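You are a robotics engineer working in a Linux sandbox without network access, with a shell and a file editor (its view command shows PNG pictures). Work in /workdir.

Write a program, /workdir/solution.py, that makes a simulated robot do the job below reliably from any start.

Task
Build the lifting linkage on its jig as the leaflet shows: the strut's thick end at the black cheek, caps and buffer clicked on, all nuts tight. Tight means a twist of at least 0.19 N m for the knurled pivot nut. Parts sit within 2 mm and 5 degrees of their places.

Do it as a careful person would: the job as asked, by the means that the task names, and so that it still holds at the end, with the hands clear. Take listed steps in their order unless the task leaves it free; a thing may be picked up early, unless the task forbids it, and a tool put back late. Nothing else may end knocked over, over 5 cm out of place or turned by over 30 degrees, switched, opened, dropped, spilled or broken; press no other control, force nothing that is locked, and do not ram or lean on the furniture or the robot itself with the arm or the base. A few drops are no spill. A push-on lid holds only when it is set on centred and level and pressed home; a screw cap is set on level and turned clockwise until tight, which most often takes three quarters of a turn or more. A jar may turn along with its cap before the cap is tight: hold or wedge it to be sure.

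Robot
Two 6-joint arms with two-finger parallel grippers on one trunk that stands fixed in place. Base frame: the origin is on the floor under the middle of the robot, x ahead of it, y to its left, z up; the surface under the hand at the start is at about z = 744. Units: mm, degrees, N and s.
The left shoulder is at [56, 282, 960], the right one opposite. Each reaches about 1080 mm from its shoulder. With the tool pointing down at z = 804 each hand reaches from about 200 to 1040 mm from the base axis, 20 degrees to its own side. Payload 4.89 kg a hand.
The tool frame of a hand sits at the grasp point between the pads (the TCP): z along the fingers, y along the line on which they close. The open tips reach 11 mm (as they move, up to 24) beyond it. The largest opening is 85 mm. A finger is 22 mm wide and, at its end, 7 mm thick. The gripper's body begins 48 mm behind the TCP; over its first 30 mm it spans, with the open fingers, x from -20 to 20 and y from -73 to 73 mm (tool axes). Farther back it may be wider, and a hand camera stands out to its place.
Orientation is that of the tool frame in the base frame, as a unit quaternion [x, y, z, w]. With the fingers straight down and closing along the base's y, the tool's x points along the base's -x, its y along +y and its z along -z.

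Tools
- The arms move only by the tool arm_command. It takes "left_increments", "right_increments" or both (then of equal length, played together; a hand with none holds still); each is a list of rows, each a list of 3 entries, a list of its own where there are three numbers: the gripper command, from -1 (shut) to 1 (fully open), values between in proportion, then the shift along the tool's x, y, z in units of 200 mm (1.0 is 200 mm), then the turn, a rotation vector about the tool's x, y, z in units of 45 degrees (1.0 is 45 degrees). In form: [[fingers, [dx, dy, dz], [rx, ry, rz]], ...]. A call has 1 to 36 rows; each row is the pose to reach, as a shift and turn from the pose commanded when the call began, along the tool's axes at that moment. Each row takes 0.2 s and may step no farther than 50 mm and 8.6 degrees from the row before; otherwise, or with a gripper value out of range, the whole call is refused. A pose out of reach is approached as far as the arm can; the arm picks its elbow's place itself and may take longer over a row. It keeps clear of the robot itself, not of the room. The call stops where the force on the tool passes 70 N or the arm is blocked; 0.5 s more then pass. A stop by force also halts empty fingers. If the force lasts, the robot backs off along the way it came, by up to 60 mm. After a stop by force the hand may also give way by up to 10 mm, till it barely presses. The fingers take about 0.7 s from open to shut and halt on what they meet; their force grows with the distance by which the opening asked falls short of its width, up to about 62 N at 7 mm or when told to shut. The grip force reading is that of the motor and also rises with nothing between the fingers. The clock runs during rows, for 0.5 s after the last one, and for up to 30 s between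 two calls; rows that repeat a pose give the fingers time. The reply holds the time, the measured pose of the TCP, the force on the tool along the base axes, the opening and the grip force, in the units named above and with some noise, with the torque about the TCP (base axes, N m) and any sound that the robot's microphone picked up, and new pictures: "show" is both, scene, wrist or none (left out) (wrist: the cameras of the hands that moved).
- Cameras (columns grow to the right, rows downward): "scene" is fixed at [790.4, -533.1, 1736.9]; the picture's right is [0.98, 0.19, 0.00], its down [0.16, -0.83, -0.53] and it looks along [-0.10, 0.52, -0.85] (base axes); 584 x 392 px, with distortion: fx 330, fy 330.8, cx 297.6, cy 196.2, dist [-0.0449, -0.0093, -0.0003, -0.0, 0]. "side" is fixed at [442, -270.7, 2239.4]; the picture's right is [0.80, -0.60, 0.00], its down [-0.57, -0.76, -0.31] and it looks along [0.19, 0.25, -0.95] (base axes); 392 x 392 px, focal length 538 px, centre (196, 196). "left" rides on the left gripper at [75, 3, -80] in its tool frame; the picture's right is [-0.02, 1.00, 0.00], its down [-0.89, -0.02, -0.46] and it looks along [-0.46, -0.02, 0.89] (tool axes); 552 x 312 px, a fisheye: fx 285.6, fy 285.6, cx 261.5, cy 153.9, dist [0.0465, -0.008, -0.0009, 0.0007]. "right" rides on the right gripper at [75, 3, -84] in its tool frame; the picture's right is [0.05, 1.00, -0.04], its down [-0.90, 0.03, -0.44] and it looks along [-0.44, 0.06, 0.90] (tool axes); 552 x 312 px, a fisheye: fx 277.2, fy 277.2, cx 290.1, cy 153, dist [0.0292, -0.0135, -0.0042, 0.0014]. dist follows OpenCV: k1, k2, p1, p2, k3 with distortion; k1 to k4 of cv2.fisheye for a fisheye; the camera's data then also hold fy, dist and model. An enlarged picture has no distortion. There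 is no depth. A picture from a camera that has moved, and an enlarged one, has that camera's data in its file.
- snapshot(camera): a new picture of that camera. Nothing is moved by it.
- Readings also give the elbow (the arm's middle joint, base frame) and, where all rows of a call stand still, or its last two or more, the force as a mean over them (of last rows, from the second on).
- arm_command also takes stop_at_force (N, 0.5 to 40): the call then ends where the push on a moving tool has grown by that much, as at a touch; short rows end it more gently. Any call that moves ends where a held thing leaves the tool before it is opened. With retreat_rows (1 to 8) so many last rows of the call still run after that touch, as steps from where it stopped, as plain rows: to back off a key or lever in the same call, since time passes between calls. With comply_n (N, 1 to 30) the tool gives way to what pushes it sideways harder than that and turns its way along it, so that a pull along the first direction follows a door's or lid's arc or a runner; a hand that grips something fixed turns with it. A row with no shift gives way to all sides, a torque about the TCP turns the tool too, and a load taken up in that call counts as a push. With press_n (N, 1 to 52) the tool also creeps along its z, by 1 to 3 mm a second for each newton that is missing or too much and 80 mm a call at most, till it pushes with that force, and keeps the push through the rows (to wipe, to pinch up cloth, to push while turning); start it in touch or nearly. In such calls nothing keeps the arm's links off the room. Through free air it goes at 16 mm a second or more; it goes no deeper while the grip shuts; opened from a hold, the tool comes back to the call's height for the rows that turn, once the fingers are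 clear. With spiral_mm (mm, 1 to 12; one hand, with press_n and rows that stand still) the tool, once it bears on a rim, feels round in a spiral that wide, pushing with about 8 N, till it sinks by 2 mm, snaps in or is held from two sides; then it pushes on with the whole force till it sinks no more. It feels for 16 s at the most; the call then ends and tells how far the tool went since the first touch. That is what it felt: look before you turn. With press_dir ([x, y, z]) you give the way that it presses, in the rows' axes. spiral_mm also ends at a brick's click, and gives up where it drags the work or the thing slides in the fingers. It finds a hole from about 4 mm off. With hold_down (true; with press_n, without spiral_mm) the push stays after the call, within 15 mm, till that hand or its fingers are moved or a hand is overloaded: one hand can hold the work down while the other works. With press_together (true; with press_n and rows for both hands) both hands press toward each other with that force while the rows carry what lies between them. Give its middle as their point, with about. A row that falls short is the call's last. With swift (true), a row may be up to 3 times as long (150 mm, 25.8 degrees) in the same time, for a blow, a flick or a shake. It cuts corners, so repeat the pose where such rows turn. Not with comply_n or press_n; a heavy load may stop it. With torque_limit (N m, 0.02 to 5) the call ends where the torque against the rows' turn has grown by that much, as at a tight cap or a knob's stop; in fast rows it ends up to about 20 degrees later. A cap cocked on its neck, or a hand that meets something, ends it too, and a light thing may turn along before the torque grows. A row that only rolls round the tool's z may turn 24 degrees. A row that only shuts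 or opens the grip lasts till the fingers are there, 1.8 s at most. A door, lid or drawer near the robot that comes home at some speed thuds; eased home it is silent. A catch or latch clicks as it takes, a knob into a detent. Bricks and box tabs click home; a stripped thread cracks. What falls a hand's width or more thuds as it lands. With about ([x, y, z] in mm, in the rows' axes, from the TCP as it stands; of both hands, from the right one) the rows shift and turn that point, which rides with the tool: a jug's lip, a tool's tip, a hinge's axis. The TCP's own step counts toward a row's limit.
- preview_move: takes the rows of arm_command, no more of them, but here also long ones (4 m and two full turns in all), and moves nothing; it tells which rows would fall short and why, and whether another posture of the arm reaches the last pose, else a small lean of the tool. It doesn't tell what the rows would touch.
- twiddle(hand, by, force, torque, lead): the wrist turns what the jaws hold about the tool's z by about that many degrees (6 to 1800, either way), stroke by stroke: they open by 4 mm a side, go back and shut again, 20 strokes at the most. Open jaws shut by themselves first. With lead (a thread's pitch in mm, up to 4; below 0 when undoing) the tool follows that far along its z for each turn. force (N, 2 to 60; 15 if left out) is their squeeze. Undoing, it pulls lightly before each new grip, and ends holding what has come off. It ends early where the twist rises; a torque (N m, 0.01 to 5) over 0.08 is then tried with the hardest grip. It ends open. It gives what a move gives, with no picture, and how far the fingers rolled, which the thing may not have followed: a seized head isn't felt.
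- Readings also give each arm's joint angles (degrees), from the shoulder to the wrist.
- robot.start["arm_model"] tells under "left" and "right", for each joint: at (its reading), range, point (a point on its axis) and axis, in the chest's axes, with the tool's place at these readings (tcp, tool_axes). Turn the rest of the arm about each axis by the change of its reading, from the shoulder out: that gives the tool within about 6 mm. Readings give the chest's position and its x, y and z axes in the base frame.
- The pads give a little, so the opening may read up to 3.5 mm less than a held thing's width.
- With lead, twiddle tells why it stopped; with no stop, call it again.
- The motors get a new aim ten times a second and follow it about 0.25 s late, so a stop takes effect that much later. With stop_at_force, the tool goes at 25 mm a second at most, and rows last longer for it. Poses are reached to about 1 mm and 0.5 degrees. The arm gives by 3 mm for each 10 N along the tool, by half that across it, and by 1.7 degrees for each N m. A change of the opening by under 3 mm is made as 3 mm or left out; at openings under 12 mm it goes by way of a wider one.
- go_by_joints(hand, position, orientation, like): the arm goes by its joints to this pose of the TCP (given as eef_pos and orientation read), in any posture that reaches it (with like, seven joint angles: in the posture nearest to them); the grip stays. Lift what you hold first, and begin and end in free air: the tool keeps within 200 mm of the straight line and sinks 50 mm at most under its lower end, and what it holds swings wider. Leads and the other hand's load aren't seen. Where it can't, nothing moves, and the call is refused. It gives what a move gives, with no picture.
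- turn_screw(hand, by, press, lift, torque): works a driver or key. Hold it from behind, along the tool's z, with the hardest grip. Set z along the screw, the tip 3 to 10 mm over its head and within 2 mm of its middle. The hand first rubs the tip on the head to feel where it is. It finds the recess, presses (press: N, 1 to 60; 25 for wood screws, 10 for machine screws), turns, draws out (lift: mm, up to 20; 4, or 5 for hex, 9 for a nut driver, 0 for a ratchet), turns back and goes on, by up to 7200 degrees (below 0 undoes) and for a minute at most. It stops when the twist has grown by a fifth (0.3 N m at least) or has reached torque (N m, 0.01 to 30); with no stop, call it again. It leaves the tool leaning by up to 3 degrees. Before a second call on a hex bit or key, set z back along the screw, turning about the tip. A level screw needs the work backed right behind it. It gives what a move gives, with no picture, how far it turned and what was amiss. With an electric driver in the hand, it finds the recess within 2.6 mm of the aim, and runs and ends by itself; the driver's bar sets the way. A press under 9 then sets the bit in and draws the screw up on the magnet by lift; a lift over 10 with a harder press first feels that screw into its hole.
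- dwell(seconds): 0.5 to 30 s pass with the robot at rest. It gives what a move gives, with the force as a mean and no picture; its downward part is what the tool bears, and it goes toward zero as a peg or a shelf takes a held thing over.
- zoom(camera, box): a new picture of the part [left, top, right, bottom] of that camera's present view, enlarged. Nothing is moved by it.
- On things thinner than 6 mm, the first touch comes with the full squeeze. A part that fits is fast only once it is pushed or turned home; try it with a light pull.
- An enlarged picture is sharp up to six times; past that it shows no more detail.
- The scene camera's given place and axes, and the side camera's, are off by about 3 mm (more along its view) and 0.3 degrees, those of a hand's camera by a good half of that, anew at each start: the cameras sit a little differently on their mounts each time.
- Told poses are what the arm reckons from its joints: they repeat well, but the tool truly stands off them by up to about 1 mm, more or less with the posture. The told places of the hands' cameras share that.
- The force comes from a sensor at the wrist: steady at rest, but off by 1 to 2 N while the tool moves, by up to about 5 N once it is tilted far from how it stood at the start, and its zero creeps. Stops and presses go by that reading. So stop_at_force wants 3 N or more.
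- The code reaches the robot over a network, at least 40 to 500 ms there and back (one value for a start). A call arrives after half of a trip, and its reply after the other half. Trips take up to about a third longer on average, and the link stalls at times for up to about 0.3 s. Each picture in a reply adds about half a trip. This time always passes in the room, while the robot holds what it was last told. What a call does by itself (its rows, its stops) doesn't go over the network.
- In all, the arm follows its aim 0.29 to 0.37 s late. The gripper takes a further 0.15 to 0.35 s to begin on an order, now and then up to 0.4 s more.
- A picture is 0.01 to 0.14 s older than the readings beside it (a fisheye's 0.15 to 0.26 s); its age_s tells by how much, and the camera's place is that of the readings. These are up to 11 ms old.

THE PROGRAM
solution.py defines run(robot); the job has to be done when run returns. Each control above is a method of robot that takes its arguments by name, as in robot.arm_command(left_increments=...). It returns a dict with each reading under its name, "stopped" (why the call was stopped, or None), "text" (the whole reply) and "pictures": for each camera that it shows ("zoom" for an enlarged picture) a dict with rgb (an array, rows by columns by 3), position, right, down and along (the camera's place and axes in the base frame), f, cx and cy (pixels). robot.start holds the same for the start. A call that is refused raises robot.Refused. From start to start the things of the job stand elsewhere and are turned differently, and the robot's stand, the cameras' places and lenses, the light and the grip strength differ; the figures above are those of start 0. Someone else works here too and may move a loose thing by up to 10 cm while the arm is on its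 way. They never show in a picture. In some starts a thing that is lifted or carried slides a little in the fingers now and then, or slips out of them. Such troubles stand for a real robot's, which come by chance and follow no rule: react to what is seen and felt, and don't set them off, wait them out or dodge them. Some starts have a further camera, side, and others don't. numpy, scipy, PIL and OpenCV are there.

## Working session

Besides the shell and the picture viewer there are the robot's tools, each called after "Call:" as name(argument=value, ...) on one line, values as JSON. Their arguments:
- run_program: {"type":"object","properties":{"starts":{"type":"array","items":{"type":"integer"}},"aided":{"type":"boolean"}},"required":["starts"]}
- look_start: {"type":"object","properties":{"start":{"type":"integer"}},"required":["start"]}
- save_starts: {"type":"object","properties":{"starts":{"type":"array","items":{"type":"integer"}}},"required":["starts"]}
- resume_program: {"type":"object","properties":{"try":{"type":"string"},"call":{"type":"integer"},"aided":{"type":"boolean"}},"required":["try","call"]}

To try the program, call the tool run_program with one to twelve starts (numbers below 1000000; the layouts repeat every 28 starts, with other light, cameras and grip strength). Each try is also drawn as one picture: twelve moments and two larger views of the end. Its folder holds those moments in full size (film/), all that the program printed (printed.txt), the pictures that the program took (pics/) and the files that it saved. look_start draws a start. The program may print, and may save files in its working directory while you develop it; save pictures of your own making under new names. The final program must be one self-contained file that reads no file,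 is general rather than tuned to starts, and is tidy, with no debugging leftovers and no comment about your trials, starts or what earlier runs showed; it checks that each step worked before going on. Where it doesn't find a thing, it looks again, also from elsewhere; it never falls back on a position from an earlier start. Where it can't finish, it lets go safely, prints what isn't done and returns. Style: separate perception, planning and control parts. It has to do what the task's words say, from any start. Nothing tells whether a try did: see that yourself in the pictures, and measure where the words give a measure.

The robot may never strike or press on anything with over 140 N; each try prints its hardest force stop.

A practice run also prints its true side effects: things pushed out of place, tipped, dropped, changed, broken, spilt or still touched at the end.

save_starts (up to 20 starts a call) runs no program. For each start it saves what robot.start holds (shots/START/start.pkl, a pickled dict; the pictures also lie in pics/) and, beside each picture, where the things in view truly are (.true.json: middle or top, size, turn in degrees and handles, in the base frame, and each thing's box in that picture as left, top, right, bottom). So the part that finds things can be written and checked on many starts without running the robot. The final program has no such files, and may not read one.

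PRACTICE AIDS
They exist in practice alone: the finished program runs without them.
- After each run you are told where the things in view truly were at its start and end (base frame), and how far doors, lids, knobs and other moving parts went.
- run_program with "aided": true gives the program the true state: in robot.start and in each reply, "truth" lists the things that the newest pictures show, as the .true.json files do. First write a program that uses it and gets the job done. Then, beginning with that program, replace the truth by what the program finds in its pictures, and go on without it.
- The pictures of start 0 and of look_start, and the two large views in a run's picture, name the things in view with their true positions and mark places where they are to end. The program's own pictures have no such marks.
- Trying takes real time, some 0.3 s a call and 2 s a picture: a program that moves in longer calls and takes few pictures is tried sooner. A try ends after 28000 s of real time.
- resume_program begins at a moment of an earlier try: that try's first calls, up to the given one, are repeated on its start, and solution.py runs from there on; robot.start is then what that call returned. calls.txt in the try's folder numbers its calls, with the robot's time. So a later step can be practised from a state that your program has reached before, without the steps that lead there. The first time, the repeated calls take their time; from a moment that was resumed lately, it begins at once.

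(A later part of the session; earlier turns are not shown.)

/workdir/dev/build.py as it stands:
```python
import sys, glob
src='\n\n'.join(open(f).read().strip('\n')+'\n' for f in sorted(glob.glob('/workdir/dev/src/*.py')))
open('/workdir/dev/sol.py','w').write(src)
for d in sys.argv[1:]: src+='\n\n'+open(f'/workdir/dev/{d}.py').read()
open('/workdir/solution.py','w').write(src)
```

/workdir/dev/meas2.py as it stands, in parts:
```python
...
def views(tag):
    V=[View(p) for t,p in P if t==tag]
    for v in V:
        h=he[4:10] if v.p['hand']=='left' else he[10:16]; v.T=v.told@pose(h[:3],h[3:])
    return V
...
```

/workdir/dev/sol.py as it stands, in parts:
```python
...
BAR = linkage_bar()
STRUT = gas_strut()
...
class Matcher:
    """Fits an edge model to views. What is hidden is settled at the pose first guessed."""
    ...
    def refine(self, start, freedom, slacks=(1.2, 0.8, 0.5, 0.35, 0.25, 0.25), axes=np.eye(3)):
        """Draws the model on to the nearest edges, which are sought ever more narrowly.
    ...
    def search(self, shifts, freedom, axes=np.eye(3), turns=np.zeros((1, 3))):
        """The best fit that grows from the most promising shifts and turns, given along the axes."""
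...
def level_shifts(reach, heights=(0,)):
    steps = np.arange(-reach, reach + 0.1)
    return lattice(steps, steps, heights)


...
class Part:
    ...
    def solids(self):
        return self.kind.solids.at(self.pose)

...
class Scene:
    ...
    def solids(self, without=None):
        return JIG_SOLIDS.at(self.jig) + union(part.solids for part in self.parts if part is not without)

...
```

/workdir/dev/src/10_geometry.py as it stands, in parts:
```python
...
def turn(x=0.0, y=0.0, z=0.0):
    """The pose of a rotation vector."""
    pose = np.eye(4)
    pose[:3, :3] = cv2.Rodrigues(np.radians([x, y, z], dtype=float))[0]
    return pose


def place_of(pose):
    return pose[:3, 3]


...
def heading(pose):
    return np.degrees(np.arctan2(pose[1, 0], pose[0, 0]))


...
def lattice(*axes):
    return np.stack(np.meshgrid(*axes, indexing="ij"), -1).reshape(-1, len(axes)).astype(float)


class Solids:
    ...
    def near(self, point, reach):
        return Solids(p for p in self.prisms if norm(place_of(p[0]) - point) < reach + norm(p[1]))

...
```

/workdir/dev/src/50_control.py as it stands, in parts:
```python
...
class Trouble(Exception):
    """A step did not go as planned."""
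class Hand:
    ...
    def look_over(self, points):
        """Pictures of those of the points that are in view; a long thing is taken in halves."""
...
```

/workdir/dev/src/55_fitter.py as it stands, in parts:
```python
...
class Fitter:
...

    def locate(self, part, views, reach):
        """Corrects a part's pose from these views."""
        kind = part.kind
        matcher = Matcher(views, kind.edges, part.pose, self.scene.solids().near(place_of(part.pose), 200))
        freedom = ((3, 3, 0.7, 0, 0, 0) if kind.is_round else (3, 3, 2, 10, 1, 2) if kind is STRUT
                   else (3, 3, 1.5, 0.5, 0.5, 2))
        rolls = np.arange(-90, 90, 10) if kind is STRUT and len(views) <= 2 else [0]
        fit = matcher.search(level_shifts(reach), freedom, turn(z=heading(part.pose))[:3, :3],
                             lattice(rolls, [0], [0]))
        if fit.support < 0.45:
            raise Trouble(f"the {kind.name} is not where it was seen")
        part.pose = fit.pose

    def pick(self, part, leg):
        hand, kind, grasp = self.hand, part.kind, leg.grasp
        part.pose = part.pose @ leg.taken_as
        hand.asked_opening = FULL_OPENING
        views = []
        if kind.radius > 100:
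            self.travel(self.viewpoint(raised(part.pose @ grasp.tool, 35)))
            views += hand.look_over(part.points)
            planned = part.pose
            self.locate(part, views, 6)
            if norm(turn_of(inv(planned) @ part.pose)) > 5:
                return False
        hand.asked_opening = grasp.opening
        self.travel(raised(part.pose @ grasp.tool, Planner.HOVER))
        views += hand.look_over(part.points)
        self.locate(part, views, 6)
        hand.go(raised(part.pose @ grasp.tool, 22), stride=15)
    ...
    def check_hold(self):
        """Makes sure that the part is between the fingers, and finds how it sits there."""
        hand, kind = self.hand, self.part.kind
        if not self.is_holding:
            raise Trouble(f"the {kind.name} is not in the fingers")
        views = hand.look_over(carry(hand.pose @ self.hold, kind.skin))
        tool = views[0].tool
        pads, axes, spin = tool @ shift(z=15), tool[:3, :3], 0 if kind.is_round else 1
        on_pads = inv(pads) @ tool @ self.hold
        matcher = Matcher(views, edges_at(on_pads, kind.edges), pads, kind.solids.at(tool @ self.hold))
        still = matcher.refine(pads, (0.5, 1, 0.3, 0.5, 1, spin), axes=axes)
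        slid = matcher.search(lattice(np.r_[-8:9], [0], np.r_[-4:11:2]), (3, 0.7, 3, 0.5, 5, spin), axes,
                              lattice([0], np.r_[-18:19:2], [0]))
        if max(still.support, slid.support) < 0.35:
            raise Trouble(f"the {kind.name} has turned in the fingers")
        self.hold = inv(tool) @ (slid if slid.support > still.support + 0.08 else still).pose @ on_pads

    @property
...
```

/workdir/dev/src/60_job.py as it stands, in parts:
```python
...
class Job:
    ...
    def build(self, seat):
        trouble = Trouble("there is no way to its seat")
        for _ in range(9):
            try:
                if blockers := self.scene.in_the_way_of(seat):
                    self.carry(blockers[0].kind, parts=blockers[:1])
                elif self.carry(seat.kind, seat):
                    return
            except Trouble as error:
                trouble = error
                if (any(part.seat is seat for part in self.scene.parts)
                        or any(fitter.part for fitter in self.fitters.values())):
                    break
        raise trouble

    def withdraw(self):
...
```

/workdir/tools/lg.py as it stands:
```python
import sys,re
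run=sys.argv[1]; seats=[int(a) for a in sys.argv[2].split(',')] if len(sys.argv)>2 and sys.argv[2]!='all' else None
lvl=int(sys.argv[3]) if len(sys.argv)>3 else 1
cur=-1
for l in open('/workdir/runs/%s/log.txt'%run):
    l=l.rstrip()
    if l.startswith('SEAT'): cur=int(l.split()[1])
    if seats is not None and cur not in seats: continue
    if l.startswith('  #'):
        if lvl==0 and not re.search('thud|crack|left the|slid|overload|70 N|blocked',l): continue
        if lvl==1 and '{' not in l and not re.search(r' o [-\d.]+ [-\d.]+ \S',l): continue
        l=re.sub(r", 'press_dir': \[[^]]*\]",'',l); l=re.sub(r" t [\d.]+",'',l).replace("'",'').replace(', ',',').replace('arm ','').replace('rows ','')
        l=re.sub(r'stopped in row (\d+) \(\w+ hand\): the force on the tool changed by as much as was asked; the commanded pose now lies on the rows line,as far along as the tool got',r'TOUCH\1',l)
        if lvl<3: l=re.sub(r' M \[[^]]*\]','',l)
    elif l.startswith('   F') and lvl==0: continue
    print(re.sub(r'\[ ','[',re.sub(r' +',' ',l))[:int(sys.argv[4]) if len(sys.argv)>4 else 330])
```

```bash
cd /workdir; python3 - <<'E'
p='dev/src/55_fitter.py'; s=open(p).read()
a=s.index('    def locate(self, part'); b=s.index('    def pick(')
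s=s[:a]+'''    def locate(self, part, views, reach):
        """Corrects a part's pose from a new look at it, together with the earlier views."""
        kind, newest = part.kind, self.hand.look_over(part.points)
        screens = self.scene.solids().near(place_of(part.pose), 200)
        freedom = ((3, 3, 0.7, 0, 0, 0) if kind.is_round else (3, 3, 2, 10, 1, 2) if kind is STRUT
                   else (3, 3, 1.5, 0.5, 0.5, 2))
        rolls = np.arange(-90, 90, 10) if kind is STRUT and not views else [0]
        views += newest
        pose = Matcher(views, kind.edges, part.pose, screens).search(
            level_shifts(reach), freedom, turn(z=heading(part.pose))[:3, :3], lattice(rolls, [0], [0])).pose
        if Matcher(newest, kind.edges, pose, screens).refine(pose, (1, 1, 1, 0, 0, 0)).support < 0.45:
            raise Trouble(f"the {kind.name} is not where it was seen")
        part.pose = pose

'''+s[b:]
s=s.replace("            views += hand.look_over(part.points)\n","").replace("        views += hand.look_over(part.points)\n","")
s=s.replace('''        still = matcher.refine(pads, (0.5, 1, 0.3, 0.5, 1, spin), axes=axes)
        slid = matcher.search(lattice(np.r_[-8:9], [0], np.r_[-4:11:2]), (3, 0.7, 3, 0.5, 5, spin), axes,
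                              lattice([0], np.r_[-18:19:2], [0]))
        if max(still.support, slid.support) < 0.35:
            raise Trouble(f"the {kind.name} has turned in the fingers")
        self.hold = inv(tool) @ (slid if slid.support > still.support + 0.08 else still).pose @ on_pads
''','''        fit = matcher.refine(pads, (0.5, 1, 0, 0.5, 1, spin), axes=axes)
        if kind is not BAR:         # whose ends are out of view
            slid = matcher.search(lattice(np.r_[-8:9], [0], np.r_[-4:11:2]), (3, 0.7, 3, 0.5, 5, spin),
                                  axes=axes, turns=lattice([0], np.r_[-18:19:2], [0]))
            fit = slid if slid.support > fit.support + 0.08 else fit
        if fit.support < 0.35:
            raise Trouble(f"the {kind.name} has turned in the fingers")
        self.hold = inv(tool) @ fit.pose @ on_pads
''')
open(p,'w').write(s)
p='dev/src/60_job.py'; s=open(p).read()
s=s.replace('''trouble = Trouble("there is no way to its seat")''','trouble = None').replace("        raise trouble\n",'''        raise trouble or Trouble("there is no way to its seat")\n''')
open(p,'w').write(s)
E
python3 dev/build.py dbg
```

```text
(no output)
```

Call:
run_program(starts=[0,1,3,4,5,6,7,9,11,14,15,16])

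```text
start 0: the program ran to its end; ended at 1359 s after 629 calls; force stops 0; side effects: none; picture: runs/018_start0/film.png
truly, at the start (base frame, mm): pinned column cheek middle [965.0, -79.0, 773.0], turned -68.0 degrees; outer column cheek middle [770.0, 573.0, 761.0], turned -110.0 degrees; flanged bush middle [800.0, -298.0, 757.0], turned -162.0 degrees; flanged bush middle [509.0, 207.0, 757.0], turned 39.0 degrees; pinned head cheek middle [765.0, 397.0, 773.0], turned -106.0 degrees; outer head cheek middle [867.0, -256.0, 761.0], turned -124.0 degrees; flanged bush middle [812.0, -110.0, 757.0], turned 148.0 degrees; flanged bush middle [638.0, -281.0, 757.0], turned 179.0 degrees; gas strut middle [633.0, -73.0, 764.0], turned -75.0 degrees; linkage bar middle [548.0, 291.0, 755.0], turned -70.0 degrees; linkage bar middle [647.0, 260.0, 755.0], turned -73.0 degrees; eye cap middle [541.0, 578.0, 749.0], turned 20.0 degrees; knurled pivot nut middle [690.0, 500.0, 750.0], turned 56.0 degrees; knurled pivot nut middle [684.0, -72.0, 750.0], turned 57.0 degrees; eye cap middle [830.0, -170.0, 749.0], turned -177.0 degrees; knurled pivot nut middle [700.0, -332.0, 750.0], turned 117.0 degrees
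truly, at the end (base frame, mm): pinned column cheek middle [774.0, 278.0, 783.0], turned -79.0 degrees; outer column cheek middle [774.0, 279.0, 792.0], turned -79.0 degrees; flanged bush middle [869.0, 11.0, 775.0], turned -166.0 degrees; flanged bush middle [816.0, 287.0, 775.0], turned 20.0 degrees; pinned head cheek middle [828.0, 3.0, 783.0], turned -79.0 degrees; outer head cheek middle [828.0, 4.0, 792.0], turned -79.0 degrees; flanged bush middle [787.0, -5.0, 775.0], turned 159.0 degrees; flanged bush middle [733.0, 271.0, 775.0], turned -155.0 degrees; gas strut middle [801.0, 141.0, 773.0], turned -74.0 degrees; linkage bar middle [843.0, 149.0, 776.0], turned -79.0 degrees; linkage bar middle [760.0, 133.0, 776.0], turned -79.0 degrees; eye cap middle [768.0, 259.0, 783.0], turned -45.0 degrees; knurled pivot nut middle [815.0, 286.0, 802.0], turned 42.0 degrees; knurled pivot nut middle [733.0, 270.0, 802.0], turned 42.0 degrees; eye cap middle [835.0, 23.0, 783.0], turned -151.0 degrees; knurled pivot nut middle [869.0, 11.0, 802.0], turned 133.0 degrees

start 1: the program did not end by itself; ended at 114 s after 58 calls; force stops 0; side effects: none; picture: runs/018_start1/film.png
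truly, at the start (base frame, mm): pinned column cheek middle [714.0, 351.0, 763.0], turned -91.0 degrees; outer column cheek middle [856.0, -232.0, 750.0], turned 149.0 degrees; flanged bush middle [515.0, 6.0, 747.0], turned 33.0 degrees; flanged bush middle [613.0, 14.0, 747.0], turned 164.0 degrees; pinned head cheek middle [824.0, -162.0, 763.0], turned -66.0 degrees; outer head cheek middle [649.0, 448.0, 750.0], turned 82.0 degrees; flanged bush middle [491.0, -134.0, 747.0], turned 153.0 degrees; flanged bush middle [722.0, -341.0, 747.0], turned -104.0 degrees; gas strut middle [584.0, -171.0, 755.0], turned -74.0 degrees; linkage bar middle [430.0, 262.0, 746.0], turned -80.0 degrees; linkage bar middle [530.0, 223.0, 746.0], turned -87.0 degrees; eye cap middle [619.0, -123.0, 739.0], turned -89.0 degrees; knurled pivot nut middle [435.0, 486.0, 741.0], turned -74.0 degrees; knurled pivot nut middle [499.0, 507.0, 741.0], turned -75.0 degrees; eye cap middle [694.0, -252.0, 739.0], turned 117.0 degrees; knurled pivot nut middle [560.0, -391.0, 741.0], turned 135.0 degrees
truly, at the end (base frame, mm): pinned column cheek middle [714.0, 351.0, 763.0], turned -91.0 degrees; outer column cheek middle [856.0, -232.0, 750.0], turned 149.0 degrees; flanged bush middle [515.0, 6.0, 747.0], turned 33.0 degrees; flanged bush middle [613.0, 14.0, 747.0], turned 164.0 degrees; pinned head cheek middle [824.0, -162.0, 763.0], turned -66.0 degrees; outer head cheek middle [649.0, 448.0, 750.0], turned 82.0 degrees; flanged bush middle [491.0, -134.0, 747.0], turned 153.0 degrees; flanged bush middle [722.0, -341.0, 747.0], turned -104.0 degrees; gas strut middle [584.0, -171.0, 755.0], turned -74.0 degrees; linkage bar middle [430.0, 262.0, 746.0], turned -80.0 degrees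; linkage bar middle [530.0, 223.0, 746.0], turned -87.0 degrees; eye cap middle [619.0, -123.0, 739.0], turned -89.0 degrees; knurled pivot nut middle [435.0, 486.0, 741.0], turned -74.0 degrees; knurled pivot nut middle [499.0, 507.0, 741.0], turned -75.0 degrees; eye cap middle [694.0, -252.0, 739.0], turned 117.0 degrees; knurled pivot nut middle [560.0, -391.0, 741.0], turned 135.0 degrees

start 3: the program ran to its end; ended at 1247 s after 618 calls; force stops 0; side effects: none; picture: runs/018_start3/film.png
truly, at the start (base frame, mm): pinned column cheek middle [861.0, 177.0, 766.0], turned 56.0 degrees; outer column cheek middle [796.0, -467.0, 755.0], turned -53.0 degrees; flanged bush middle [684.0, -73.0, 751.0], turned -74.0 degrees; flanged bush middle [546.0, -123.0, 751.0], turned -1.0 degrees; pinned head cheek middle [760.0, -324.0, 766.0], turned -101.0 degrees; outer head cheek middle [889.0, 293.0, 755.0], turned 45.0 degrees; flanged bush middle [680.0, -140.0, 751.0], turned -92.0 degrees; flanged bush middle [667.0, -230.0, 751.0], turned 160.0 degrees; gas strut middle [581.0, -215.0, 758.0], turned -102.0 degrees; linkage bar middle [639.0, 165.0, 749.0], turned -96.0 degrees; linkage bar middle [722.0, 120.0, 749.0], turned -111.0 degrees; eye cap middle [671.0, -445.0, 743.0], turned 75.0 degrees; knurled pivot nut middle [616.0, -409.0, 744.0], turned 58.0 degrees; knurled pivot nut middle [927.0, 376.0, 744.0], turned 50.0 degrees; eye cap middle [676.0, 425.0, 743.0], turned 51.0 degrees; knurled pivot nut middle [646.0, -172.0, 744.0], turned -97.0 degrees
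truly, at the end (base frame, mm): pinned column cheek middle [847.0, 62.0, 776.0], turned -101.0 degrees; outer column cheek middle [847.0, 62.0, 786.0], turned -101.0 degrees; flanged bush middle [805.0, 70.0, 769.0], turned -85.0 degrees; flanged bush middle [887.0, 55.0, 769.0], turned 3.0 degrees; pinned head cheek middle [794.0, -213.0, 776.0], turned -101.0 degrees; outer head cheek middle [794.0, -213.0, 786.0], turned 79.0 degrees; flanged bush middle [753.0, -205.0, 769.0], turned -118.0 degrees; flanged bush middle [835.0, -221.0, 769.0], turned 149.0 degrees; gas strut middle [820.0, -75.0, 767.0], turned -96.0 degrees; linkage bar middle [779.0, -67.0, 770.0], turned -101.0 degrees; linkage bar middle [862.0, -83.0, 770.0], turned -101.0 degrees; eye cap middle [807.0, -197.0, 776.0], turned 64.0 degrees; knurled pivot nut middle [753.0, -205.0, 796.0], turned 55.0 degrees; knurled pivot nut middle [805.0, 70.0, 796.0], turned 47.0 degrees; eye cap middle [833.0, 47.0, 776.0], turned -62.0 degrees; knurled pivot nut middle [888.0, 55.0, 796.0], turned -114.0 degrees

start 4: the program did not end by itself; ended at 87 s after 49 calls; force stops 0; side effects: none; picture: runs/018_start4/film.png
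truly, at the start (base frame, mm): pinned column cheek middle [922.0, 187.0, 770.0], turned -108.0 degrees; outer column cheek middle [661.0, -438.0, 758.0], turned -19.0 degrees; flanged bush middle [572.0, -70.0, 755.0], turned -84.0 degrees; flanged bush middle [543.0, -226.0, 755.0], turned 97.0 degrees; pinned head cheek middle [642.0, -299.0, 770.0], turned 74.0 degrees; outer head cheek middle [860.0, 331.0, 758.0], turned 137.0 degrees; flanged bush middle [553.0, -109.0, 755.0], turned -104.0 degrees; flanged bush middle [448.0, -419.0, 755.0], turned 60.0 degrees; gas strut middle [474.0, -195.0, 762.0], turned -106.0 degrees; linkage bar middle [570.0, 196.0, 753.0], turned -114.0 degrees; linkage bar middle [643.0, 137.0, 753.0], turned -98.0 degrees; eye cap middle [605.0, -127.0, 747.0], turned 164.0 degrees; knurled pivot nut middle [739.0, 326.0, 748.0], turned 169.0 degrees; knurled pivot nut middle [657.0, 461.0, 748.0], turned -4.0 degrees; eye cap middle [489.0, -385.0, 747.0], turned -166.0 degrees; knurled pivot nut middle [532.0, -304.0, 748.0], turned 66.0 degrees
truly, at the end (base frame, mm): pinned column cheek middle [922.0, 187.0, 770.0], turned -108.0 degrees; outer column cheek middle [661.0, -438.0, 758.0], turned -19.0 degrees; flanged bush middle [572.0, -70.0, 755.0], turned -84.0 degrees; flanged bush middle [543.0, -226.0, 755.0], turned 97.0 degrees; pinned head cheek middle [642.0, -299.0, 770.0], turned 74.0 degrees; outer head cheek middle [860.0, 331.0, 758.0], turned 137.0 degrees; flanged bush middle [553.0, -109.0, 755.0], turned -104.0 degrees; flanged bush middle [448.0, -419.0, 755.0], turned 60.0 degrees; gas strut middle [474.0, -195.0, 762.0], turned -106.0 degrees; linkage bar middle [570.0, 196.0, 753.0], turned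 -114.0 degrees; linkage bar middle [643.0, 137.0, 753.0], turned -98.0 degrees; eye cap middle [605.0, -127.0, 747.0], turned 164.0 degrees; knurled pivot nut middle [739.0, 326.0, 748.0], turned 169.0 degrees; knurled pivot nut middle [657.0, 461.0, 748.0], turned -4.0 degrees; eye cap middle [489.0, -385.0, 747.0], turned -166.0 degrees; knurled pivot nut middle [532.0, -304.0, 748.0], turned 66.0 degrees

start 5: the program did not end by itself; ended at 135 s after 59 calls; force stops 0; side effects: none; picture: runs/018_start5/film.png
truly, at the start (base frame, mm): pinned column cheek middle [793.0, 235.0, 771.0], turned 105.0 degrees; outer column cheek middle [793.0, 383.0, 759.0], turned -31.0 degrees; flanged bush middle [610.0, -35.0, 755.0], turned -100.0 degrees; flanged bush middle [624.0, -104.0, 755.0], turned -74.0 degrees; pinned head cheek middle [816.0, -289.0, 771.0], turned -76.0 degrees; outer head cheek middle [673.0, -422.0, 759.0], turned -51.0 degrees; flanged bush middle [691.0, -259.0, 755.0], turned -102.0 degrees; flanged bush middle [559.0, -441.0, 755.0], turned -95.0 degrees; gas strut middle [516.0, -264.0, 752.0], turned -84.0 degrees; linkage bar middle [555.0, 118.0, 754.0], turned -105.0 degrees; linkage bar middle [644.0, 183.0, 754.0], turned -110.0 degrees; eye cap middle [604.0, -236.0, 747.0], turned -163.0 degrees; knurled pivot nut middle [640.0, -322.0, 749.0], turned -115.0 degrees; knurled pivot nut middle [618.0, 335.0, 749.0], turned -26.0 degrees; eye cap middle [537.0, 310.0, 747.0], turned 88.0 degrees; knurled pivot nut middle [575.0, -550.0, 749.0], turned -85.0 degrees
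truly, at the end (base frame, mm): pinned column cheek middle [793.0, 235.0, 771.0], turned 105.0 degrees; outer column cheek middle [793.0, 383.0, 759.0], turned -31.0 degrees; flanged bush middle [610.0, -35.0, 755.0], turned -100.0 degrees; flanged bush middle [624.0, -104.0, 755.0], turned -74.0 degrees; pinned head cheek middle [816.0, -289.0, 771.0], turned -76.0 degrees; outer head cheek middle [673.0, -422.0, 759.0], turned -51.0 degrees; flanged bush middle [691.0, -259.0, 755.0], turned -102.0 degrees; flanged bush middle [559.0, -441.0, 755.0], turned -95.0 degrees; gas strut middle [516.0, -264.0, 752.0], turned -84.0 degrees; linkage bar middle [555.0, 118.0, 754.0], turned -105.0 degrees; linkage bar middle [644.0, 183.0, 754.0], turned -110.0 degrees; eye cap middle [604.0, -236.0, 747.0], turned -163.0 degrees; knurled pivot nut middle [640.0, -322.0, 749.0], turned -115.0 degrees; knurled pivot nut middle [618.0, 335.0, 749.0], turned -26.0 degrees; eye cap middle [537.0, 310.0, 747.0], turned 88.0 degrees; knurled pivot nut middle [575.0, -550.0, 749.0], turned -85.0 degrees

start 6: the program did not end by itself; ended at 74 s after 47 calls; force stops 0; side effects: none; picture: runs/018_start6/film.png
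truly, at the start (base frame, mm): pinned column cheek middle [890.0, 132.0, 775.0], turned 87.0 degrees; outer column cheek middle [935.0, 239.0, 762.0], turned 16.0 degrees; flanged bush middle [631.0, -420.0, 760.0], turned -55.0 degrees; flanged bush middle [720.0, -365.0, 760.0], turned -142.0 degrees; pinned head cheek middle [803.0, -431.0, 775.0], turned 58.0 degrees; outer head cheek middle [746.0, -543.0, 762.0], turned -22.0 degrees; flanged bush middle [594.0, -121.0, 760.0], turned -61.0 degrees; flanged bush middle [695.0, -108.0, 760.0], turned 99.0 degrees; gas strut middle [583.0, -306.0, 767.0], turned -117.0 degrees; linkage bar middle [675.0, 54.0, 758.0], turned -107.0 degrees; linkage bar middle [743.0, 92.0, 758.0], turned -108.0 degrees; eye cap middle [795.0, 395.0, 752.0], turned 95.0 degrees; knurled pivot nut middle [670.0, -293.0, 753.0], turned -88.0 degrees; knurled pivot nut middle [747.0, 314.0, 753.0], turned -86.0 degrees; eye cap middle [630.0, -354.0, 752.0], turned -79.0 degrees; knurled pivot nut middle [544.0, -484.0, 753.0], turned -147.0 degrees
truly, at the end (base frame, mm): pinned column cheek middle [890.0, 132.0, 775.0], turned 87.0 degrees; outer column cheek middle [935.0, 239.0, 762.0], turned 16.0 degrees; flanged bush middle [631.0, -420.0, 760.0], turned -55.0 degrees; flanged bush middle [720.0, -365.0, 760.0], turned -142.0 degrees; pinned head cheek middle [803.0, -431.0, 775.0], turned 58.0 degrees; outer head cheek middle [746.0, -543.0, 762.0], turned -22.0 degrees; flanged bush middle [594.0, -121.0, 760.0], turned -61.0 degrees; flanged bush middle [695.0, -108.0, 760.0], turned 99.0 degrees; gas strut middle [583.0, -306.0, 767.0], turned -117.0 degrees; linkage bar middle [675.0, 54.0, 758.0], turned -107.0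 degrees; linkage bar middle [743.0, 92.0, 758.0], turned -108.0 degrees; eye cap middle [795.0, 395.0, 752.0], turned 95.0 degrees; knurled pivot nut middle [670.0, -293.0, 753.0], turned -88.0 degrees; knurled pivot nut middle [747.0, 314.0, 753.0], turned -86.0 degrees; eye cap middle [630.0, -354.0, 752.0], turned -79.0 degrees; knurled pivot nut middle [544.0, -484.0, 753.0], turned -147.0 degrees

start 7: the program ran to its end; ended at 1344 s after 698 calls; force stops 0; side effects: none; picture: runs/018_start7/film.png
truly, at the start (base frame, mm): pinned column cheek middle [911.0, -341.0, 773.0], turned -95.0 degrees; outer column cheek middle [923.0, 311.0, 761.0], turned 36.0 degrees; flanged bush middle [810.0, 160.0, 758.0], turned 64.0 degrees; flanged bush middle [728.0, -79.0, 758.0], turned -93.0 degrees; pinned head cheek middle [919.0, 190.0, 773.0], turned 74.0 degrees; outer head cheek middle [901.0, -462.0, 761.0], turned 95.0 degrees; flanged bush middle [729.0, -151.0, 758.0], turned 40.0 degrees; flanged bush middle [755.0, -346.0, 758.0], turned 146.0 degrees; gas strut middle [646.0, -229.0, 765.0], turned -95.0 degrees; linkage bar middle [656.0, 134.0, 756.0], turned -101.0 degrees; linkage bar middle [740.0, 127.0, 756.0], turned -98.0 degrees; eye cap middle [666.0, 337.0, 750.0], turned 25.0 degrees; knurled pivot nut middle [731.0, -236.0, 751.0], turned 109.0 degrees; knurled pivot nut middle [924.0, 431.0, 751.0], turned -32.0 degrees; eye cap middle [723.0, -280.0, 750.0], turned -11.0 degrees; knurled pivot nut middle [606.0, -426.0, 751.0], turned -3.0 degrees
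truly, at the end (base frame, mm): pinned column cheek middle [871.0, 64.0, 783.0], turned -94.0 degrees; outer column cheek middle [871.0, 64.0, 792.0], turned 86.0 degrees; flanged bush middle [829.0, 67.0, 776.0], turned -1.0 degrees; flanged bush middle [913.0, 61.0, 776.0], turned -95.0 degrees; pinned head cheek middle [853.0, -216.0, 783.0], turned -94.0 degrees; outer head cheek middle [853.0, -215.0, 792.0], turned 86.0 degrees; flanged bush middle [811.0, -213.0, 776.0], turned 36.0 degrees; flanged bush middle [895.0, -219.0, 776.0], turned 127.0 degrees; gas strut middle [862.0, -76.0, 774.0], turned -89.0 degrees; linkage bar middle [904.0, -79.0, 777.0], turned -94.0 degrees; linkage bar middle [821.0, -73.0, 777.0], turned -94.0 degrees; eye cap middle [860.0, 46.0, 783.0], turned -38.0 degrees; knurled pivot nut middle [811.0, -213.0, 802.0], turned 94.0 degrees; knurled pivot nut middle [913.0, 61.0, 802.0], turned -116.0 degrees; eye cap middle [864.0, -198.0, 783.0], turned -74.0 degrees; knurled pivot nut middle [829.0, 66.0, 802.0], turned -164.0 degrees

start 9: the program ran to its end; ended at 1501 s after 648 calls; force stops 0; side effects: none; picture: runs/018_start9/film.png
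truly, at the start (base frame, mm): pinned column cheek middle [768.0, 203.0, 765.0], turned 86.0 degrees; outer column cheek middle [830.0, 295.0, 752.0], turned -86.0 degrees; flanged bush middle [660.0, -148.0, 749.0], turned -152.0 degrees; flanged bush middle [643.0, -202.0, 749.0], turned 159.0 degrees; pinned head cheek middle [856.0, -330.0, 765.0], turned -85.0 degrees; outer head cheek middle [800.0, -489.0, 752.0], turned -6.0 degrees; flanged bush middle [545.0, -396.0, 749.0], turned -16.0 degrees; flanged bush middle [573.0, -549.0, 749.0], turned 54.0 degrees; gas strut middle [594.0, -240.0, 756.0], turned -94.0 degrees; linkage bar middle [574.0, 158.0, 747.0], turned -91.0 degrees; linkage bar middle [643.0, 76.0, 747.0], turned -94.0 degrees; eye cap middle [702.0, -415.0, 741.0], turned -95.0 degrees; knurled pivot nut middle [652.0, 304.0, 742.0], turned 21.0 degrees; knurled pivot nut middle [681.0, 369.0, 742.0], turned 123.0 degrees; eye cap middle [666.0, -364.0, 741.0], turned 58.0 degrees; knurled pivot nut middle [792.0, -393.0, 742.0], turned 3.0 degrees
truly, at the end (base frame, mm): pinned column cheek middle [812.0, 52.0, 775.0], turned -92.0 degrees; outer column cheek middle [812.0, 53.0, 784.0], turned -93.0 degrees; flanged bush middle [854.0, 51.0, 767.0], turned -170.0 degrees; flanged bush middle [760.0, -226.0, 767.0], turned 157.0 degrees; pinned head cheek middle [801.0, -228.0, 775.0], turned -92.0 degrees; outer head cheek middle [801.0, -228.0, 784.0], turned -93.0 degrees; flanged bush middle [771.0, 54.0, 767.0], turned -32.0 degrees; flanged bush middle [844.0, -229.0, 767.0], turned 37.0 degrees; gas strut middle [807.0, -87.0, 765.0], turned -87.0 degrees; linkage bar middle [766.0, -86.0, 768.0], turned -92.0 degrees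; linkage bar middle [849.0, -89.0, 768.0], turned -92.0 degrees; eye cap middle [812.0, -210.0, 775.0], turned -119.0 degrees; knurled pivot nut middle [854.0, 51.0, 794.0], turned -4.0 degrees; knurled pivot nut middle [770.0, 54.0, 794.0], turned 111.0 degrees; eye cap middle [801.0, 35.0, 775.0], turned -20.0 degrees; knurled pivot nut middle [759.0, -226.0, 794.0], turned -10.0 degrees

start 11: the program ran to its end; ended at 638 s after 383 calls; force stops 0; side effects: none; picture: runs/018_start11/film.png
truly, at the start (base frame, mm): pinned column cheek middle [699.0, 359.0, 772.0], turned -65.0 degrees; outer column cheek middle [713.0, 477.0, 759.0], turned -68.0 degrees; flanged bush middle [842.0, -290.0, 756.0], turned 46.0 degrees; flanged bush middle [984.0, -70.0, 756.0], turned 64.0 degrees; pinned head cheek middle [834.0, -182.0, 772.0], turned -80.0 degrees; outer head cheek middle [936.0, -262.0, 759.0], turned 75.0 degrees; flanged bush middle [562.0, 43.0, 756.0], turned -66.0 degrees; flanged bush middle [682.0, -312.0, 756.0], turned -177.0 degrees; gas strut middle [603.0, -131.0, 763.0], turned -74.0 degrees; linkage bar middle [548.0, 292.0, 754.0], turned 99.0 degrees; linkage bar middle [666.0, 105.0, 754.0], turned -67.0 degrees; eye cap middle [840.0, -342.0, 748.0], turned 45.0 degrees; knurled pivot nut middle [617.0, 602.0, 749.0], turned 14.0 degrees; knurled pivot nut middle [689.0, -87.0, 749.0], turned -174.0 degrees; eye cap middle [747.0, -133.0, 748.0], turned 13.0 degrees; knurled pivot nut middle [756.0, -302.0, 749.0], turned -112.0 degrees
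truly, at the end (base frame, mm): pinned column cheek middle [769.0, 237.0, 782.0], turned -77.0 degrees; outer column cheek middle [713.0, 477.0, 759.0], turned -68.0 degrees; flanged bush middle [842.0, -290.0, 756.0], turned 46.0 degrees; flanged bush middle [984.0, -70.0, 756.0], turned 64.0 degrees; pinned head cheek middle [830.0, -36.0, 782.0], turned -77.0 degrees; outer head cheek middle [936.0, -262.0, 759.0], turned 75.0 degrees; flanged bush middle [562.0, 43.0, 756.0], turned -66.0 degrees; flanged bush middle [682.0, -312.0, 756.0], turned -177.0 degrees; gas strut middle [799.0, 101.0, 772.0], turned -73.0 degrees; linkage bar middle [548.0, 292.0, 754.0], turned 99.0 degrees; linkage bar middle [666.0, 105.0, 754.0], turned -67.0 degrees; eye cap middle [730.0, 10.0, 761.0], turned -15.0 degrees; knurled pivot nut middle [617.0, 602.0, 749.0], turned 14.0 degrees; knurled pivot nut middle [689.0, -87.0, 749.0], turned -174.0 degrees; eye cap middle [763.0, 218.0, 781.0], turned -79.0 degrees; knurled pivot nut middle [756.0, -302.0, 749.0], turned -112.0 degrees
Stopped: no eye cap is found within reach. Not done: eye cap on the head stud, buffer on its peg, flanged bush on the rear column pin, flanged bush on the front column pin, flanged bush on the rear head pin, flanged bush on the front head pin, linkage bar on the rear bushes, linkage bar on the front bushes, outer column cheek on its pins, outer head cheek on its pins, knurled pivot nut on the rear column pin, knurled pivot nut on the front column pin, knurled pivot nut on the rear head pin, knurled pivot nut on the front head pin.

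start 14: the program ran to its end; ended at 1330 s after 597 calls; force stops 0; side effects: none; picture: runs/018_start14/film.png
truly, at the start (base frame, mm): pinned column cheek middle [977.0, -45.0, 763.0], turned 111.0 degrees; outer column cheek middle [785.0, 497.0, 750.0], turned -77.0 degrees; flanged bush middle [641.0, 171.0, 747.0], turned 113.0 degrees; flanged bush middle [680.0, 85.0, 747.0], turned -3.0 degrees; pinned head cheek middle [786.0, 418.0, 763.0], turned -94.0 degrees; outer head cheek middle [882.0, -185.0, 750.0], turned -96.0 degrees; flanged bush middle [540.0, -25.0, 747.0], turned 64.0 degrees; flanged bush middle [714.0, -211.0, 747.0], turned 3.0 degrees; gas strut middle [603.0, -55.0, 754.0], turned -95.0 degrees; linkage bar middle [517.0, 287.0, 745.0], turned -77.0 degrees; linkage bar middle [607.0, 342.0, 745.0], turned -90.0 degrees; eye cap middle [740.0, -272.0, 739.0], turned 72.0 degrees; knurled pivot nut middle [715.0, -108.0, 740.0], turned 80.0 degrees; knurled pivot nut middle [764.0, -88.0, 740.0], turned -90.0 degrees; eye cap middle [445.0, 526.0, 739.0], turned -25.0 degrees; knurled pivot nut middle [469.0, 581.0, 740.0], turned 19.0 degrees
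truly, at the end (base frame, mm): pinned column cheek middle [753.0, 283.0, 773.0], turned -79.0 degrees; outer column cheek middle [753.0, 283.0, 782.0], turned -79.0 degrees; flanged bush middle [712.0, 276.0, 765.0], turned 139.0 degrees; flanged bush middle [847.0, 16.0, 765.0], turned -22.0 degrees; pinned head cheek middle [806.0, 8.0, 773.0], turned -79.0 degrees; outer head cheek middle [806.0, 8.0, 782.0], turned -80.0 degrees; flanged bush middle [794.0, 291.0, 765.0], turned 60.0 degrees; flanged bush middle [765.0, 1.0, 765.0], turned -1.0 degrees; gas strut middle [779.0, 146.0, 763.0], turned -74.0 degrees; linkage bar middle [821.0, 153.0, 766.0], turned -79.0 degrees; linkage bar middle [739.0, 138.0, 766.0], turned 101.0 degrees; eye cap middle [812.0, 28.0, 773.0], turned 67.0 degrees; knurled pivot nut middle [712.0, 275.0, 792.0], turned 52.0 degrees; knurled pivot nut middle [847.0, 16.0, 792.0], turned -27.0 degrees; eye cap middle [746.0, 264.0, 772.0], turned -104.0 degrees; knurled pivot nut middle [794.0, 291.0, 792.0], turned 9.0 degrees

start 15: the program ran to its end; ended at 1327 s after 657 calls; force stops 0; side effects: none; picture: runs/018_start15/film.png
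truly, at the start (base frame, mm): pinned column cheek middle [830.0, 11.0, 771.0], turned -91.0 degrees; outer column cheek middle [785.0, 156.0, 759.0], turned -43.0 degrees; flanged bush middle [544.0, -524.0, 756.0], turned 153.0 degrees; flanged bush middle [642.0, -301.0, 756.0], turned -93.0 degrees; pinned head cheek middle [730.0, -482.0, 771.0], turned -107.0 degrees; outer head cheek middle [752.0, -608.0, 759.0], turned -40.0 degrees; flanged bush middle [658.0, -551.0, 756.0], turned -21.0 degrees; flanged bush middle [485.0, -514.0, 756.0], turned 163.0 degrees; gas strut middle [552.0, -356.0, 763.0], turned -94.0 degrees; linkage bar middle [636.0, 56.0, 754.0], turned -99.0 degrees; linkage bar middle [690.0, -74.0, 754.0], turned -110.0 degrees; eye cap middle [499.0, -631.0, 748.0], turned -75.0 degrees; knurled pivot nut middle [766.0, 277.0, 749.0], turned 160.0 degrees; knurled pivot nut middle [905.0, 151.0, 749.0], turned 98.0 degrees; eye cap middle [588.0, -521.0, 748.0], turned -30.0 degrees; knurled pivot nut middle [630.0, -425.0, 749.0], turned 159.0 degrees
truly, at the end (base frame, mm): pinned column cheek middle [814.0, -97.0, 781.0], turned -100.0 degrees; outer column cheek middle [814.0, -97.0, 790.0], turned -100.0 degrees; flanged bush middle [773.0, -89.0, 773.0], turned 143.0 degrees; flanged bush middle [808.0, -380.0, 773.0], turned -118.0 degrees; pinned head cheek middle [766.0, -373.0, 781.0], turned -100.0 degrees; outer head cheek middle [766.0, -373.0, 790.0], turned -100.0 degrees; flanged bush middle [725.0, -365.0, 773.0], turned -15.0 degrees; flanged bush middle [856.0, -104.0, 773.0], turned 154.0 degrees; gas strut middle [790.0, -235.0, 772.0], turned -95.0 degrees; linkage bar middle [749.0, -227.0, 775.0],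 turned -100.0 degrees; linkage bar middle [832.0, -242.0, 775.0], turned -100.0 degrees; eye cap middle [801.0, -113.0, 781.0], turned -160.0 degrees; knurled pivot nut middle [807.0, -380.0, 800.0], turned 152.0 degrees; knurled pivot nut middle [724.0, -365.0, 800.0], turned 92.0 degrees; eye cap middle [779.0, -357.0, 781.0], turned -55.0 degrees; knurled pivot nut middle [773.0, -89.0, 800.0], turned 137.0 degrees

start 16: the program ran to its end; ended at 1705 s after 704 calls; force stops 0; side effects: none; picture: runs/018_start16/film.png
truly, at the start (base frame, mm): pinned column cheek middle [812.0, 227.0, 762.0], turned 104.0 degrees; outer column cheek middle [914.0, -419.0, 749.0], turned -29.0 degrees; flanged bush middle [752.0, -72.0, 747.0], turned -86.0 degrees; flanged bush middle [729.0, -189.0, 747.0], turned 43.0 degrees; pinned head cheek middle [970.0, -282.0, 762.0], turned -124.0 degrees; outer head cheek middle [841.0, 380.0, 749.0], turned -72.0 degrees; flanged bush middle [723.0, -274.0, 747.0], turned -49.0 degrees; flanged bush middle [724.0, -518.0, 747.0], turned 150.0 degrees; gas strut middle [652.0, -195.0, 754.0], turned -88.0 degrees; linkage bar middle [602.0, 126.0, 745.0], turned -86.0 degrees; linkage bar middle [686.0, 181.0, 745.0], turned -80.0 degrees; eye cap middle [691.0, -427.0, 739.0], turned -144.0 degrees; knurled pivot nut middle [685.0, 426.0, 740.0], turned -127.0 degrees; knurled pivot nut middle [729.0, 326.0, 740.0], turned 24.0 degrees; eye cap middle [872.0, -343.0, 739.0], turned 163.0 degrees; knurled pivot nut middle [814.0, -371.0, 740.0], turned -117.0 degrees
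truly, at the end (base frame, mm): pinned column cheek middle [845.0, 117.0, 772.0], turned -87.0 degrees; outer column cheek middle [845.0, 117.0, 781.0], turned -87.0 degrees; flanged bush middle [887.0, 119.0, 765.0], turned -84.0 degrees; flanged bush middle [803.0, 116.0, 765.0], turned 25.0 degrees; pinned head cheek middle [859.0, -162.0, 772.0], turned -87.0 degrees; outer head cheek middle [859.0, -162.0, 781.0], turned -88.0 degrees; flanged bush middle [817.0, -164.0, 765.0], turned -60.0 degrees; flanged bush middle [901.0, -161.0, 765.0], turned 137.0 degrees; gas strut middle [852.0, -23.0, 763.0], turned -83.0 degrees; linkage bar middle [895.0, -21.0, 766.0], turned -87.0 degrees; linkage bar middle [811.0, -24.0, 766.0], turned -87.0 degrees; eye cap middle [836.0, 99.0, 772.0], turned 173.0 degrees; knurled pivot nut middle [887.0, 119.0, 791.0], turned -132.0 degrees; knurled pivot nut middle [804.0, 115.0, 791.0], turned 19.0 degrees; eye cap middle [868.0, -144.0, 772.0], turned 150.0 degrees; knurled pivot nut middle [901.0, -160.0, 791.0], turned -122.0 degrees
```

```bash
cd /workdir; python3 tools/sum.py 018; for s in 1 4 5 6; do echo; ls runs/018_start$s; cat runs/018_start$s/printed.txt | tail -3; tail -2 runs/018_start$s/log.txt | cut -c1-200; done; free -m; cat /sys/fs/cgroup/memory.max /sys/fs/cgroup/memory.events 2>/dev/null; dmesg 2>/dev/null | tail -5; df -h /workdir | tail -1
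```

```text
018_start0 0:cost18; 2:slid F33 0.82>0.73 [-0.73 -0.17 1.62] [0.01 1.43 0.02]; 10:pushed [2.22 0.02]; 10:pushed [-0.08 0.02]; 11:pushed [2.32 0.22]; 11:pushed [-0.28 -0.28]; 12:slid F157 0.82>0.73 [ 0.37 -0.58 -0.47] [ 0.34 -0.33 0.13]; END real 2986 cpu 96
018_start1 
018_start3 1:slid F18 0.76>0.67 [-0.51 0.44 0.59] [-0.18 -0.12 -0.01]; 2:pushed [ 0.17 -0.2 ]; 3:T('the eye cap is not where it was seen',); 13:slid F182 0.90>0.82 [-0.29 -0.02 0.54] [ 0.13 -0.21 -0.07]; END real 2437 cpu 87
018_start4 
018_start5 
018_start6 
018_start7 1:stop(pinned,24); 2:slid F45 0.81>0.71 [ 1.87 -0.05 -1.93] [ 0.01 1.2 -0.01]; 10:pushed [ 1.14 -0.08]; 11:slid F158 0.86>0.64 [-0. 0.09 0. ] [ 0.01 -0.54 -0.1 ]; 11:pushed [ 2.04 -0.18]; 11:pushed [-0.16 -0.48]; 14:slid F195 0.76>0.41 [-0.97 -0.04 4.16] [ 0.01 -1.23 -0. ]; 15:#522 stopped in row 5 (right hand): the held thing left the tool; the commanded pose is now the measured one; 15:T('the right arm was stopped (stopped in row 5 (right hand): the held thing; END real 2545 cpu 87
018_start9 3:T('the eye cap is not where it was seen',); 7:slid F106 0.84>0.39 [-1.48 0.1 4.22] [ 0. -1.54 0. ]; 10:pushed [ 1.6 -0.01]; 10:pushed [-0.1 -0.31]; 11:pushed [ 2.1 -0.11]; 11:pushed [-0.2 -0.41]; END real 2856 cpu 89
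018_start11 2:#114 stopped in row 5 (left hand): the held thing left the tool; the commanded pose is now the measured one; 2:T('the left arm was stopped (stopped in row 5 (left hand): the held thing l; 4:#179 stopped in row 12 (right hand): the held thing left the tool; the commanded pose is now the measured one; 4:T('the right arm was stopped (stopped in row 12 (right hand): the held thin; 4:pushed [-3.22]; 4:T('it is not in its seat',); 4:cost34; 4:T('the eye cap is not where it was seen',); 4:T('no eye cap is found within reach',); 4:T('no eye cap is found within reach',); 4:T('no eye cap is found within reach',); 4:T('no eye cap is found within reach',); 4:T('no eye cap is found within reach',); 4:T('no eye cap is found within reach',); END real 923 cpu 86
018_start14 0:cost31; 13:slid F174 0.93>0.85 [ 0.1 -0.64 0.45] [ 0.12 -0.07 -0.24]; 13:slid F176 0.92>0.84 [-0.21 -0.01 0.47] [ 0.07 -0.28 -0.01]; 13:slid F178 0.89>0.80 [-0.25 -0. 0.52] [ 0.15 -0.28 -0.01]; 14:T('the knurled pivot nut is not where it was seen',); END real 2749 cpu 93
018_start15 10:pushed [ 1.86 -0.24]; 10:pushed [-0.54 -0.64]; 11:pushed [ 3.36 -0.04]; 11:pushed [-0.54 -0.54]; 12:slid F157 0.81>0.70 [ 0.02 -0.29 -0.6 ] [0.21 0.21 0.22]; 16:stop(knurled,15); 17:stop(knurled,16); END real 2593 cpu 94
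018_start16 1:#92 stopped in row 11 (right hand): the held thing left the tool; the commanded pose is now the measured one; 1:T('the right arm was stopped (stopped in row 11 (right hand): the held thin; 1:T('no pinned head cheek is found within reach',); 1:T('the pinned head cheek is not where it was seen',); 1:T('the pinned head cheek is not where it was seen',); 10:pushed [-0.35 -0.54]; 13:stop(outer,14); END real 3135 cpu 98

calls.txt
film
film.png
log.txt
pics
printed.txt
solution.py
  #57 arm r rows 4 {'press_n': 3.0, 'press_dir': [-0.0, 0.0, 1.0]} t 112.8 r1 p [678.2, 18.4, 768.3] F [-0.4, -0.5, 3.6] M [0.03, -0.02, 0.0] o 0.0 37.0 
  #58 arm r rows 4  t 114.3 r1 p [679.0, 18.0, 847.9] F [-0.3, -0.2, 1.1] M [0.04, -0.03, -0.01] o 0.0 36.7 

calls.txt
film
film.png
log.txt
pics
printed.txt
solution.py
  #46 arm l rows 14  t 83.9 r2 p [738.3, 47.7, 904.4] F [-0.4, -0.4, -0.1] M [0.07, -0.07, 0.01] o 85.1 0.0 
  #48 arm l rows 11  t 87.2 r2 p [685.0, 6.1, 905.2] F [0.2, 0.0, 0.0] M [0.01, 0.03, 0.01] o 85.1 0.2 

calls.txt
film
film.png
log.txt
pics
printed.txt
solution.py
state00.pkl
  #58 arm r rows 4  t 115.7 r1 p [728.0, -111.3, 855.2] F [-0.2, 0.1, -0.8] M [-0.02, -0.03, -0.02] o 0.0 18.9 
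SEAT 0 pinned column cheek in its pocket call 58 cpu 34 {'snapshot': 2, 'arm_command': 62, 'zoom': 18} t= 115.7

calls.txt
film
film.png
log.txt
pics
printed.txt
solution.py
  #44 arm l rows 14  t 71.7 r2 p [800.2, 1.0, 887.4] F [-0.6, 0.4, -1.0] M [-0.04, -0.1, -0.03] o 85.3 0.0 
  #46 arm l rows 5  t 73.6 r1 p [798.7, -80.3, 904.2] F [0.2, 0.6, -1.1] M [-0.08, 0.03, -0.01] o 85.3 0.1 
               total        used        free      shared  buff/cache   available
Mem:            3984         371        3393          13         448        3613
Swap:              0           0           0
/dev/vda        252G  3.4G   78G   5% /
```

```bash
cd /workdir; python3 tools/lg.py 018_start11 2 2 130 | grep -B3 -A9 "#114" | grep -v " F[0-9]"; echo; python3 tools/lg.py 018_start7 15 2 130 | grep -B3 -A9 "#522"| grep -v " F[0-9]"; echo;  python3 tools/lg.py 018_start16 1 2 130 | grep -B3 -A80 "#92 " | grep -v "o 85\|check_hold" | head -30
```

```text
 #112 l 2 r2 p [594.8,-102.3,780.5] F [-0.5,0.1,-0.4] o 18.9 96.4
 #114 l 5 r1 p [594.9,-102.2,805.0] F [-0.3,-0.1,-0.6] o 0.0 48.2 stopped in row 5 (left hand): the held thing left the tool; the 
TROUBLE Trouble ('the left arm was stopped (stopped in row 5 (left hand): the held thing left the tool; the commanded pose is now 
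 #115 l 2 r1 p [594.9,-102.2,805.1] F [0.0,0.0,-0.6] o 25.9 0.1
 #116 l 5 r1 p [594.6,-101.7,840.2] F [0.1,0.2,-0.3] o 25.9 0.2
 #117 l 15 r2 p [512.4,-201.5,1042.9] F [0.2,0.3,0.3] o 85.1 0.1
 #119 l 8 r1 p [512.9,-61.9,1042.7] F [-0.2,0.0,0.2] o 85.1 0.0
 #121 l 8 r1 p [623.4,-131.5,1041.7] F [-0.2,0.2,0.6] o 85.1 0.0
 LEG left gas strut last cost 2.6 w 19 [603. -132. 761.] [1. -2. -74.] -> [798.5 99.7 771.6] [-0. 0. -73.]
 #123 l 15 r3 p [568.4,-16.9,949.8] F [0.0,0.1,0.2] o 85.1 0.0

 #520 r 5 r1 p [604.5,-426.1,797.3] F [-0.6,0.1,-1.4] o 27.9 42.8
 #522 r 24 r1 p [631.2,-366.3,853.9] F [-0.6,0.6,-0.6] o 0.0 31.5 stopped in row 5 (right hand): the held thing left the tool; the
TROUBLE Trouble ('the right arm was stopped (stopped in row 5 (right hand): the held thing left the tool; the commanded pose is no
 #523 r 2 r1 p [631.4,-366.2,853.9] F [-0.7,-0.2,-0.9] o 34.8 0.1
 #524 r 5 r1 p [631.0,-366.2,889.1] F [-0.5,0.7,-0.8] o 34.8 0.2
 #525 r 9 r1 p [542.0,-435.6,1044.9] F [1.2,-0.1,-1.1] o 85.1 0.2
 #527 r 8 r1 p [541.5,-296.5,1044.8] F [1.2,-0.6,-1.0] o 85.1 0.0
 #529 r 8 r1 p [651.1,-366.1,1044.2] F [0.4,-0.2,-1.2] o 85.1 0.0
 LEG right knurled pivot nut last cost 5.4 w 28 [638. -410. 745.] [0. -8. -0.] -> [827.9 66.3 796.2] [4. -7. 27.]
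 #531 r 9 r2 p [636.6,-410.2,837.9] F [-0.7,0.7,-0.6] o 34.4 0.0

 #90 r 5 r3 p [969.6,-281.2,779.9] F [1.0,-0.4,-3.2] o 56.0 43.1
 #92 r 12 r3 p [859.0,-161.0,802.7] F [0.7,0.4,0.7] o 42.0 1.9 stopped in row 11 (right hand): the held thing left the tool; the c
TROUBLE Trouble ('the right arm was stopped (stopped in row 11 (right hand): the held thing left the tool; the commanded pose is n
 #93 r 2 r1 p [859.3,-161.1,802.9] F [0.6,0.3,0.5] o 62.6 0.2
 #94 r 5 r1 p [859.2,-161.3,837.0] F [0.6,-0.5,-0.2] o 62.6 0.0
 #95 r 10 r2 p [769.7,-230.8,1034.0] F [0.5,-0.1,0.4] o 84.7 0.1
 #97 r 8 r2 p [769.1,-91.3,1034.0] F [-0.1,0.0,0.4] o 84.7 0.0
 #99 r 7 r2 p [830.7,-185.4,1033.0] F [0.7,-0.3,-0.1] o 84.7 0.1
 #101 r 16 r3 p [417.5,-558.3,1087.1] F [0.1,-0.3,0.6] o 84.7 0.0
 #115 r 7 r2 p [587.7,-543.4,1086.5] F [0.4,0.7,0.2] o 84.7 0.0
 #117 r 8 r2 p [586.9,-323.6,1088.2] F [0.6,0.1,0.1] o 84.7 0.1
 #119 r 8 r2 p [587.4,-103.2,1087.7] F [0.0,0.6,0.4] o 84.7 0.2
 #121 r 7 r2 p [774.1,-103.6,1097.1] F [0.3,-0.2,-0.2] o 84.7 0.0
 #123 r 8 r2 p [772.6,-323.7,1096.7] F [0.3,0.1,-0.2] o 84.7 0.0
 #125 r 8 r2 p [773.6,-543.3,1097.3] F [0.9,0.1,-0.4] o 84.7 0.1
TROUBLE Trouble ('no pinned head cheek is found within reach',)
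 #127 r 11 r4 p [420.6,-558.4,1091.5] F [1.0,0.0,0.3] o 84.7 0.1
 #141 r 6 r1 p [586.4,-542.7,1086.2] F [0.8,0.7,0.1] o 84.7 0.1
 #143 r 8 r2 p [586.0,-324.1,1088.9] F [-0.3,0.0,-0.1] o 84.7 0.0
 #145 r 8 r2 p [586.5,-103.0,1087.1] F [0.6,0.0,0.5] o 84.7 0.1
 #147 r 7 r2 p [773.5,-103.3,1096.3] F [0.2,-0.1,0.5] o 84.7 0.0
 #149 r 8 r2 p [774.4,-323.4,1097.5] F [-0.2,0.0,0.4] o 84.7 0.1
 #151 r 8 r2 p [774.9,-543.1,1096.2] F [-0.4,0.0,0.6] o 84.7 0.0
 LEG right pinned head cheek last cost 5.1 w 56 [861. -108. 745.] [-5. -1. 6.] -> [859.4 -162.2 743.4] [0. -0. 3.]
 #153 r 17 r5 p [859.3,-106.5,831.7] F [0.6,-0.1,0.3] o 62.6 0.1
 F21 locate sup 0.40 n 377 [-0.05 0.6 0.71] [-1.18 -0.18 0.04]
 F22 locate sup 0.41 n 359 [-0.03 0.04 0.17] [-0. -0. 0.]
TROUBLE Trouble ('the pinned head cheek is not where it was seen',)
 #155 r 10 r2 p [770.1,-178.7,1033.8] F [0.7,0.2,0.2] o 84.7 0.1
 #157 r 8 r2 p [760.1,-43.2,1032.6] F [0.3,0.0,0.3] o 84.7 0.1
```

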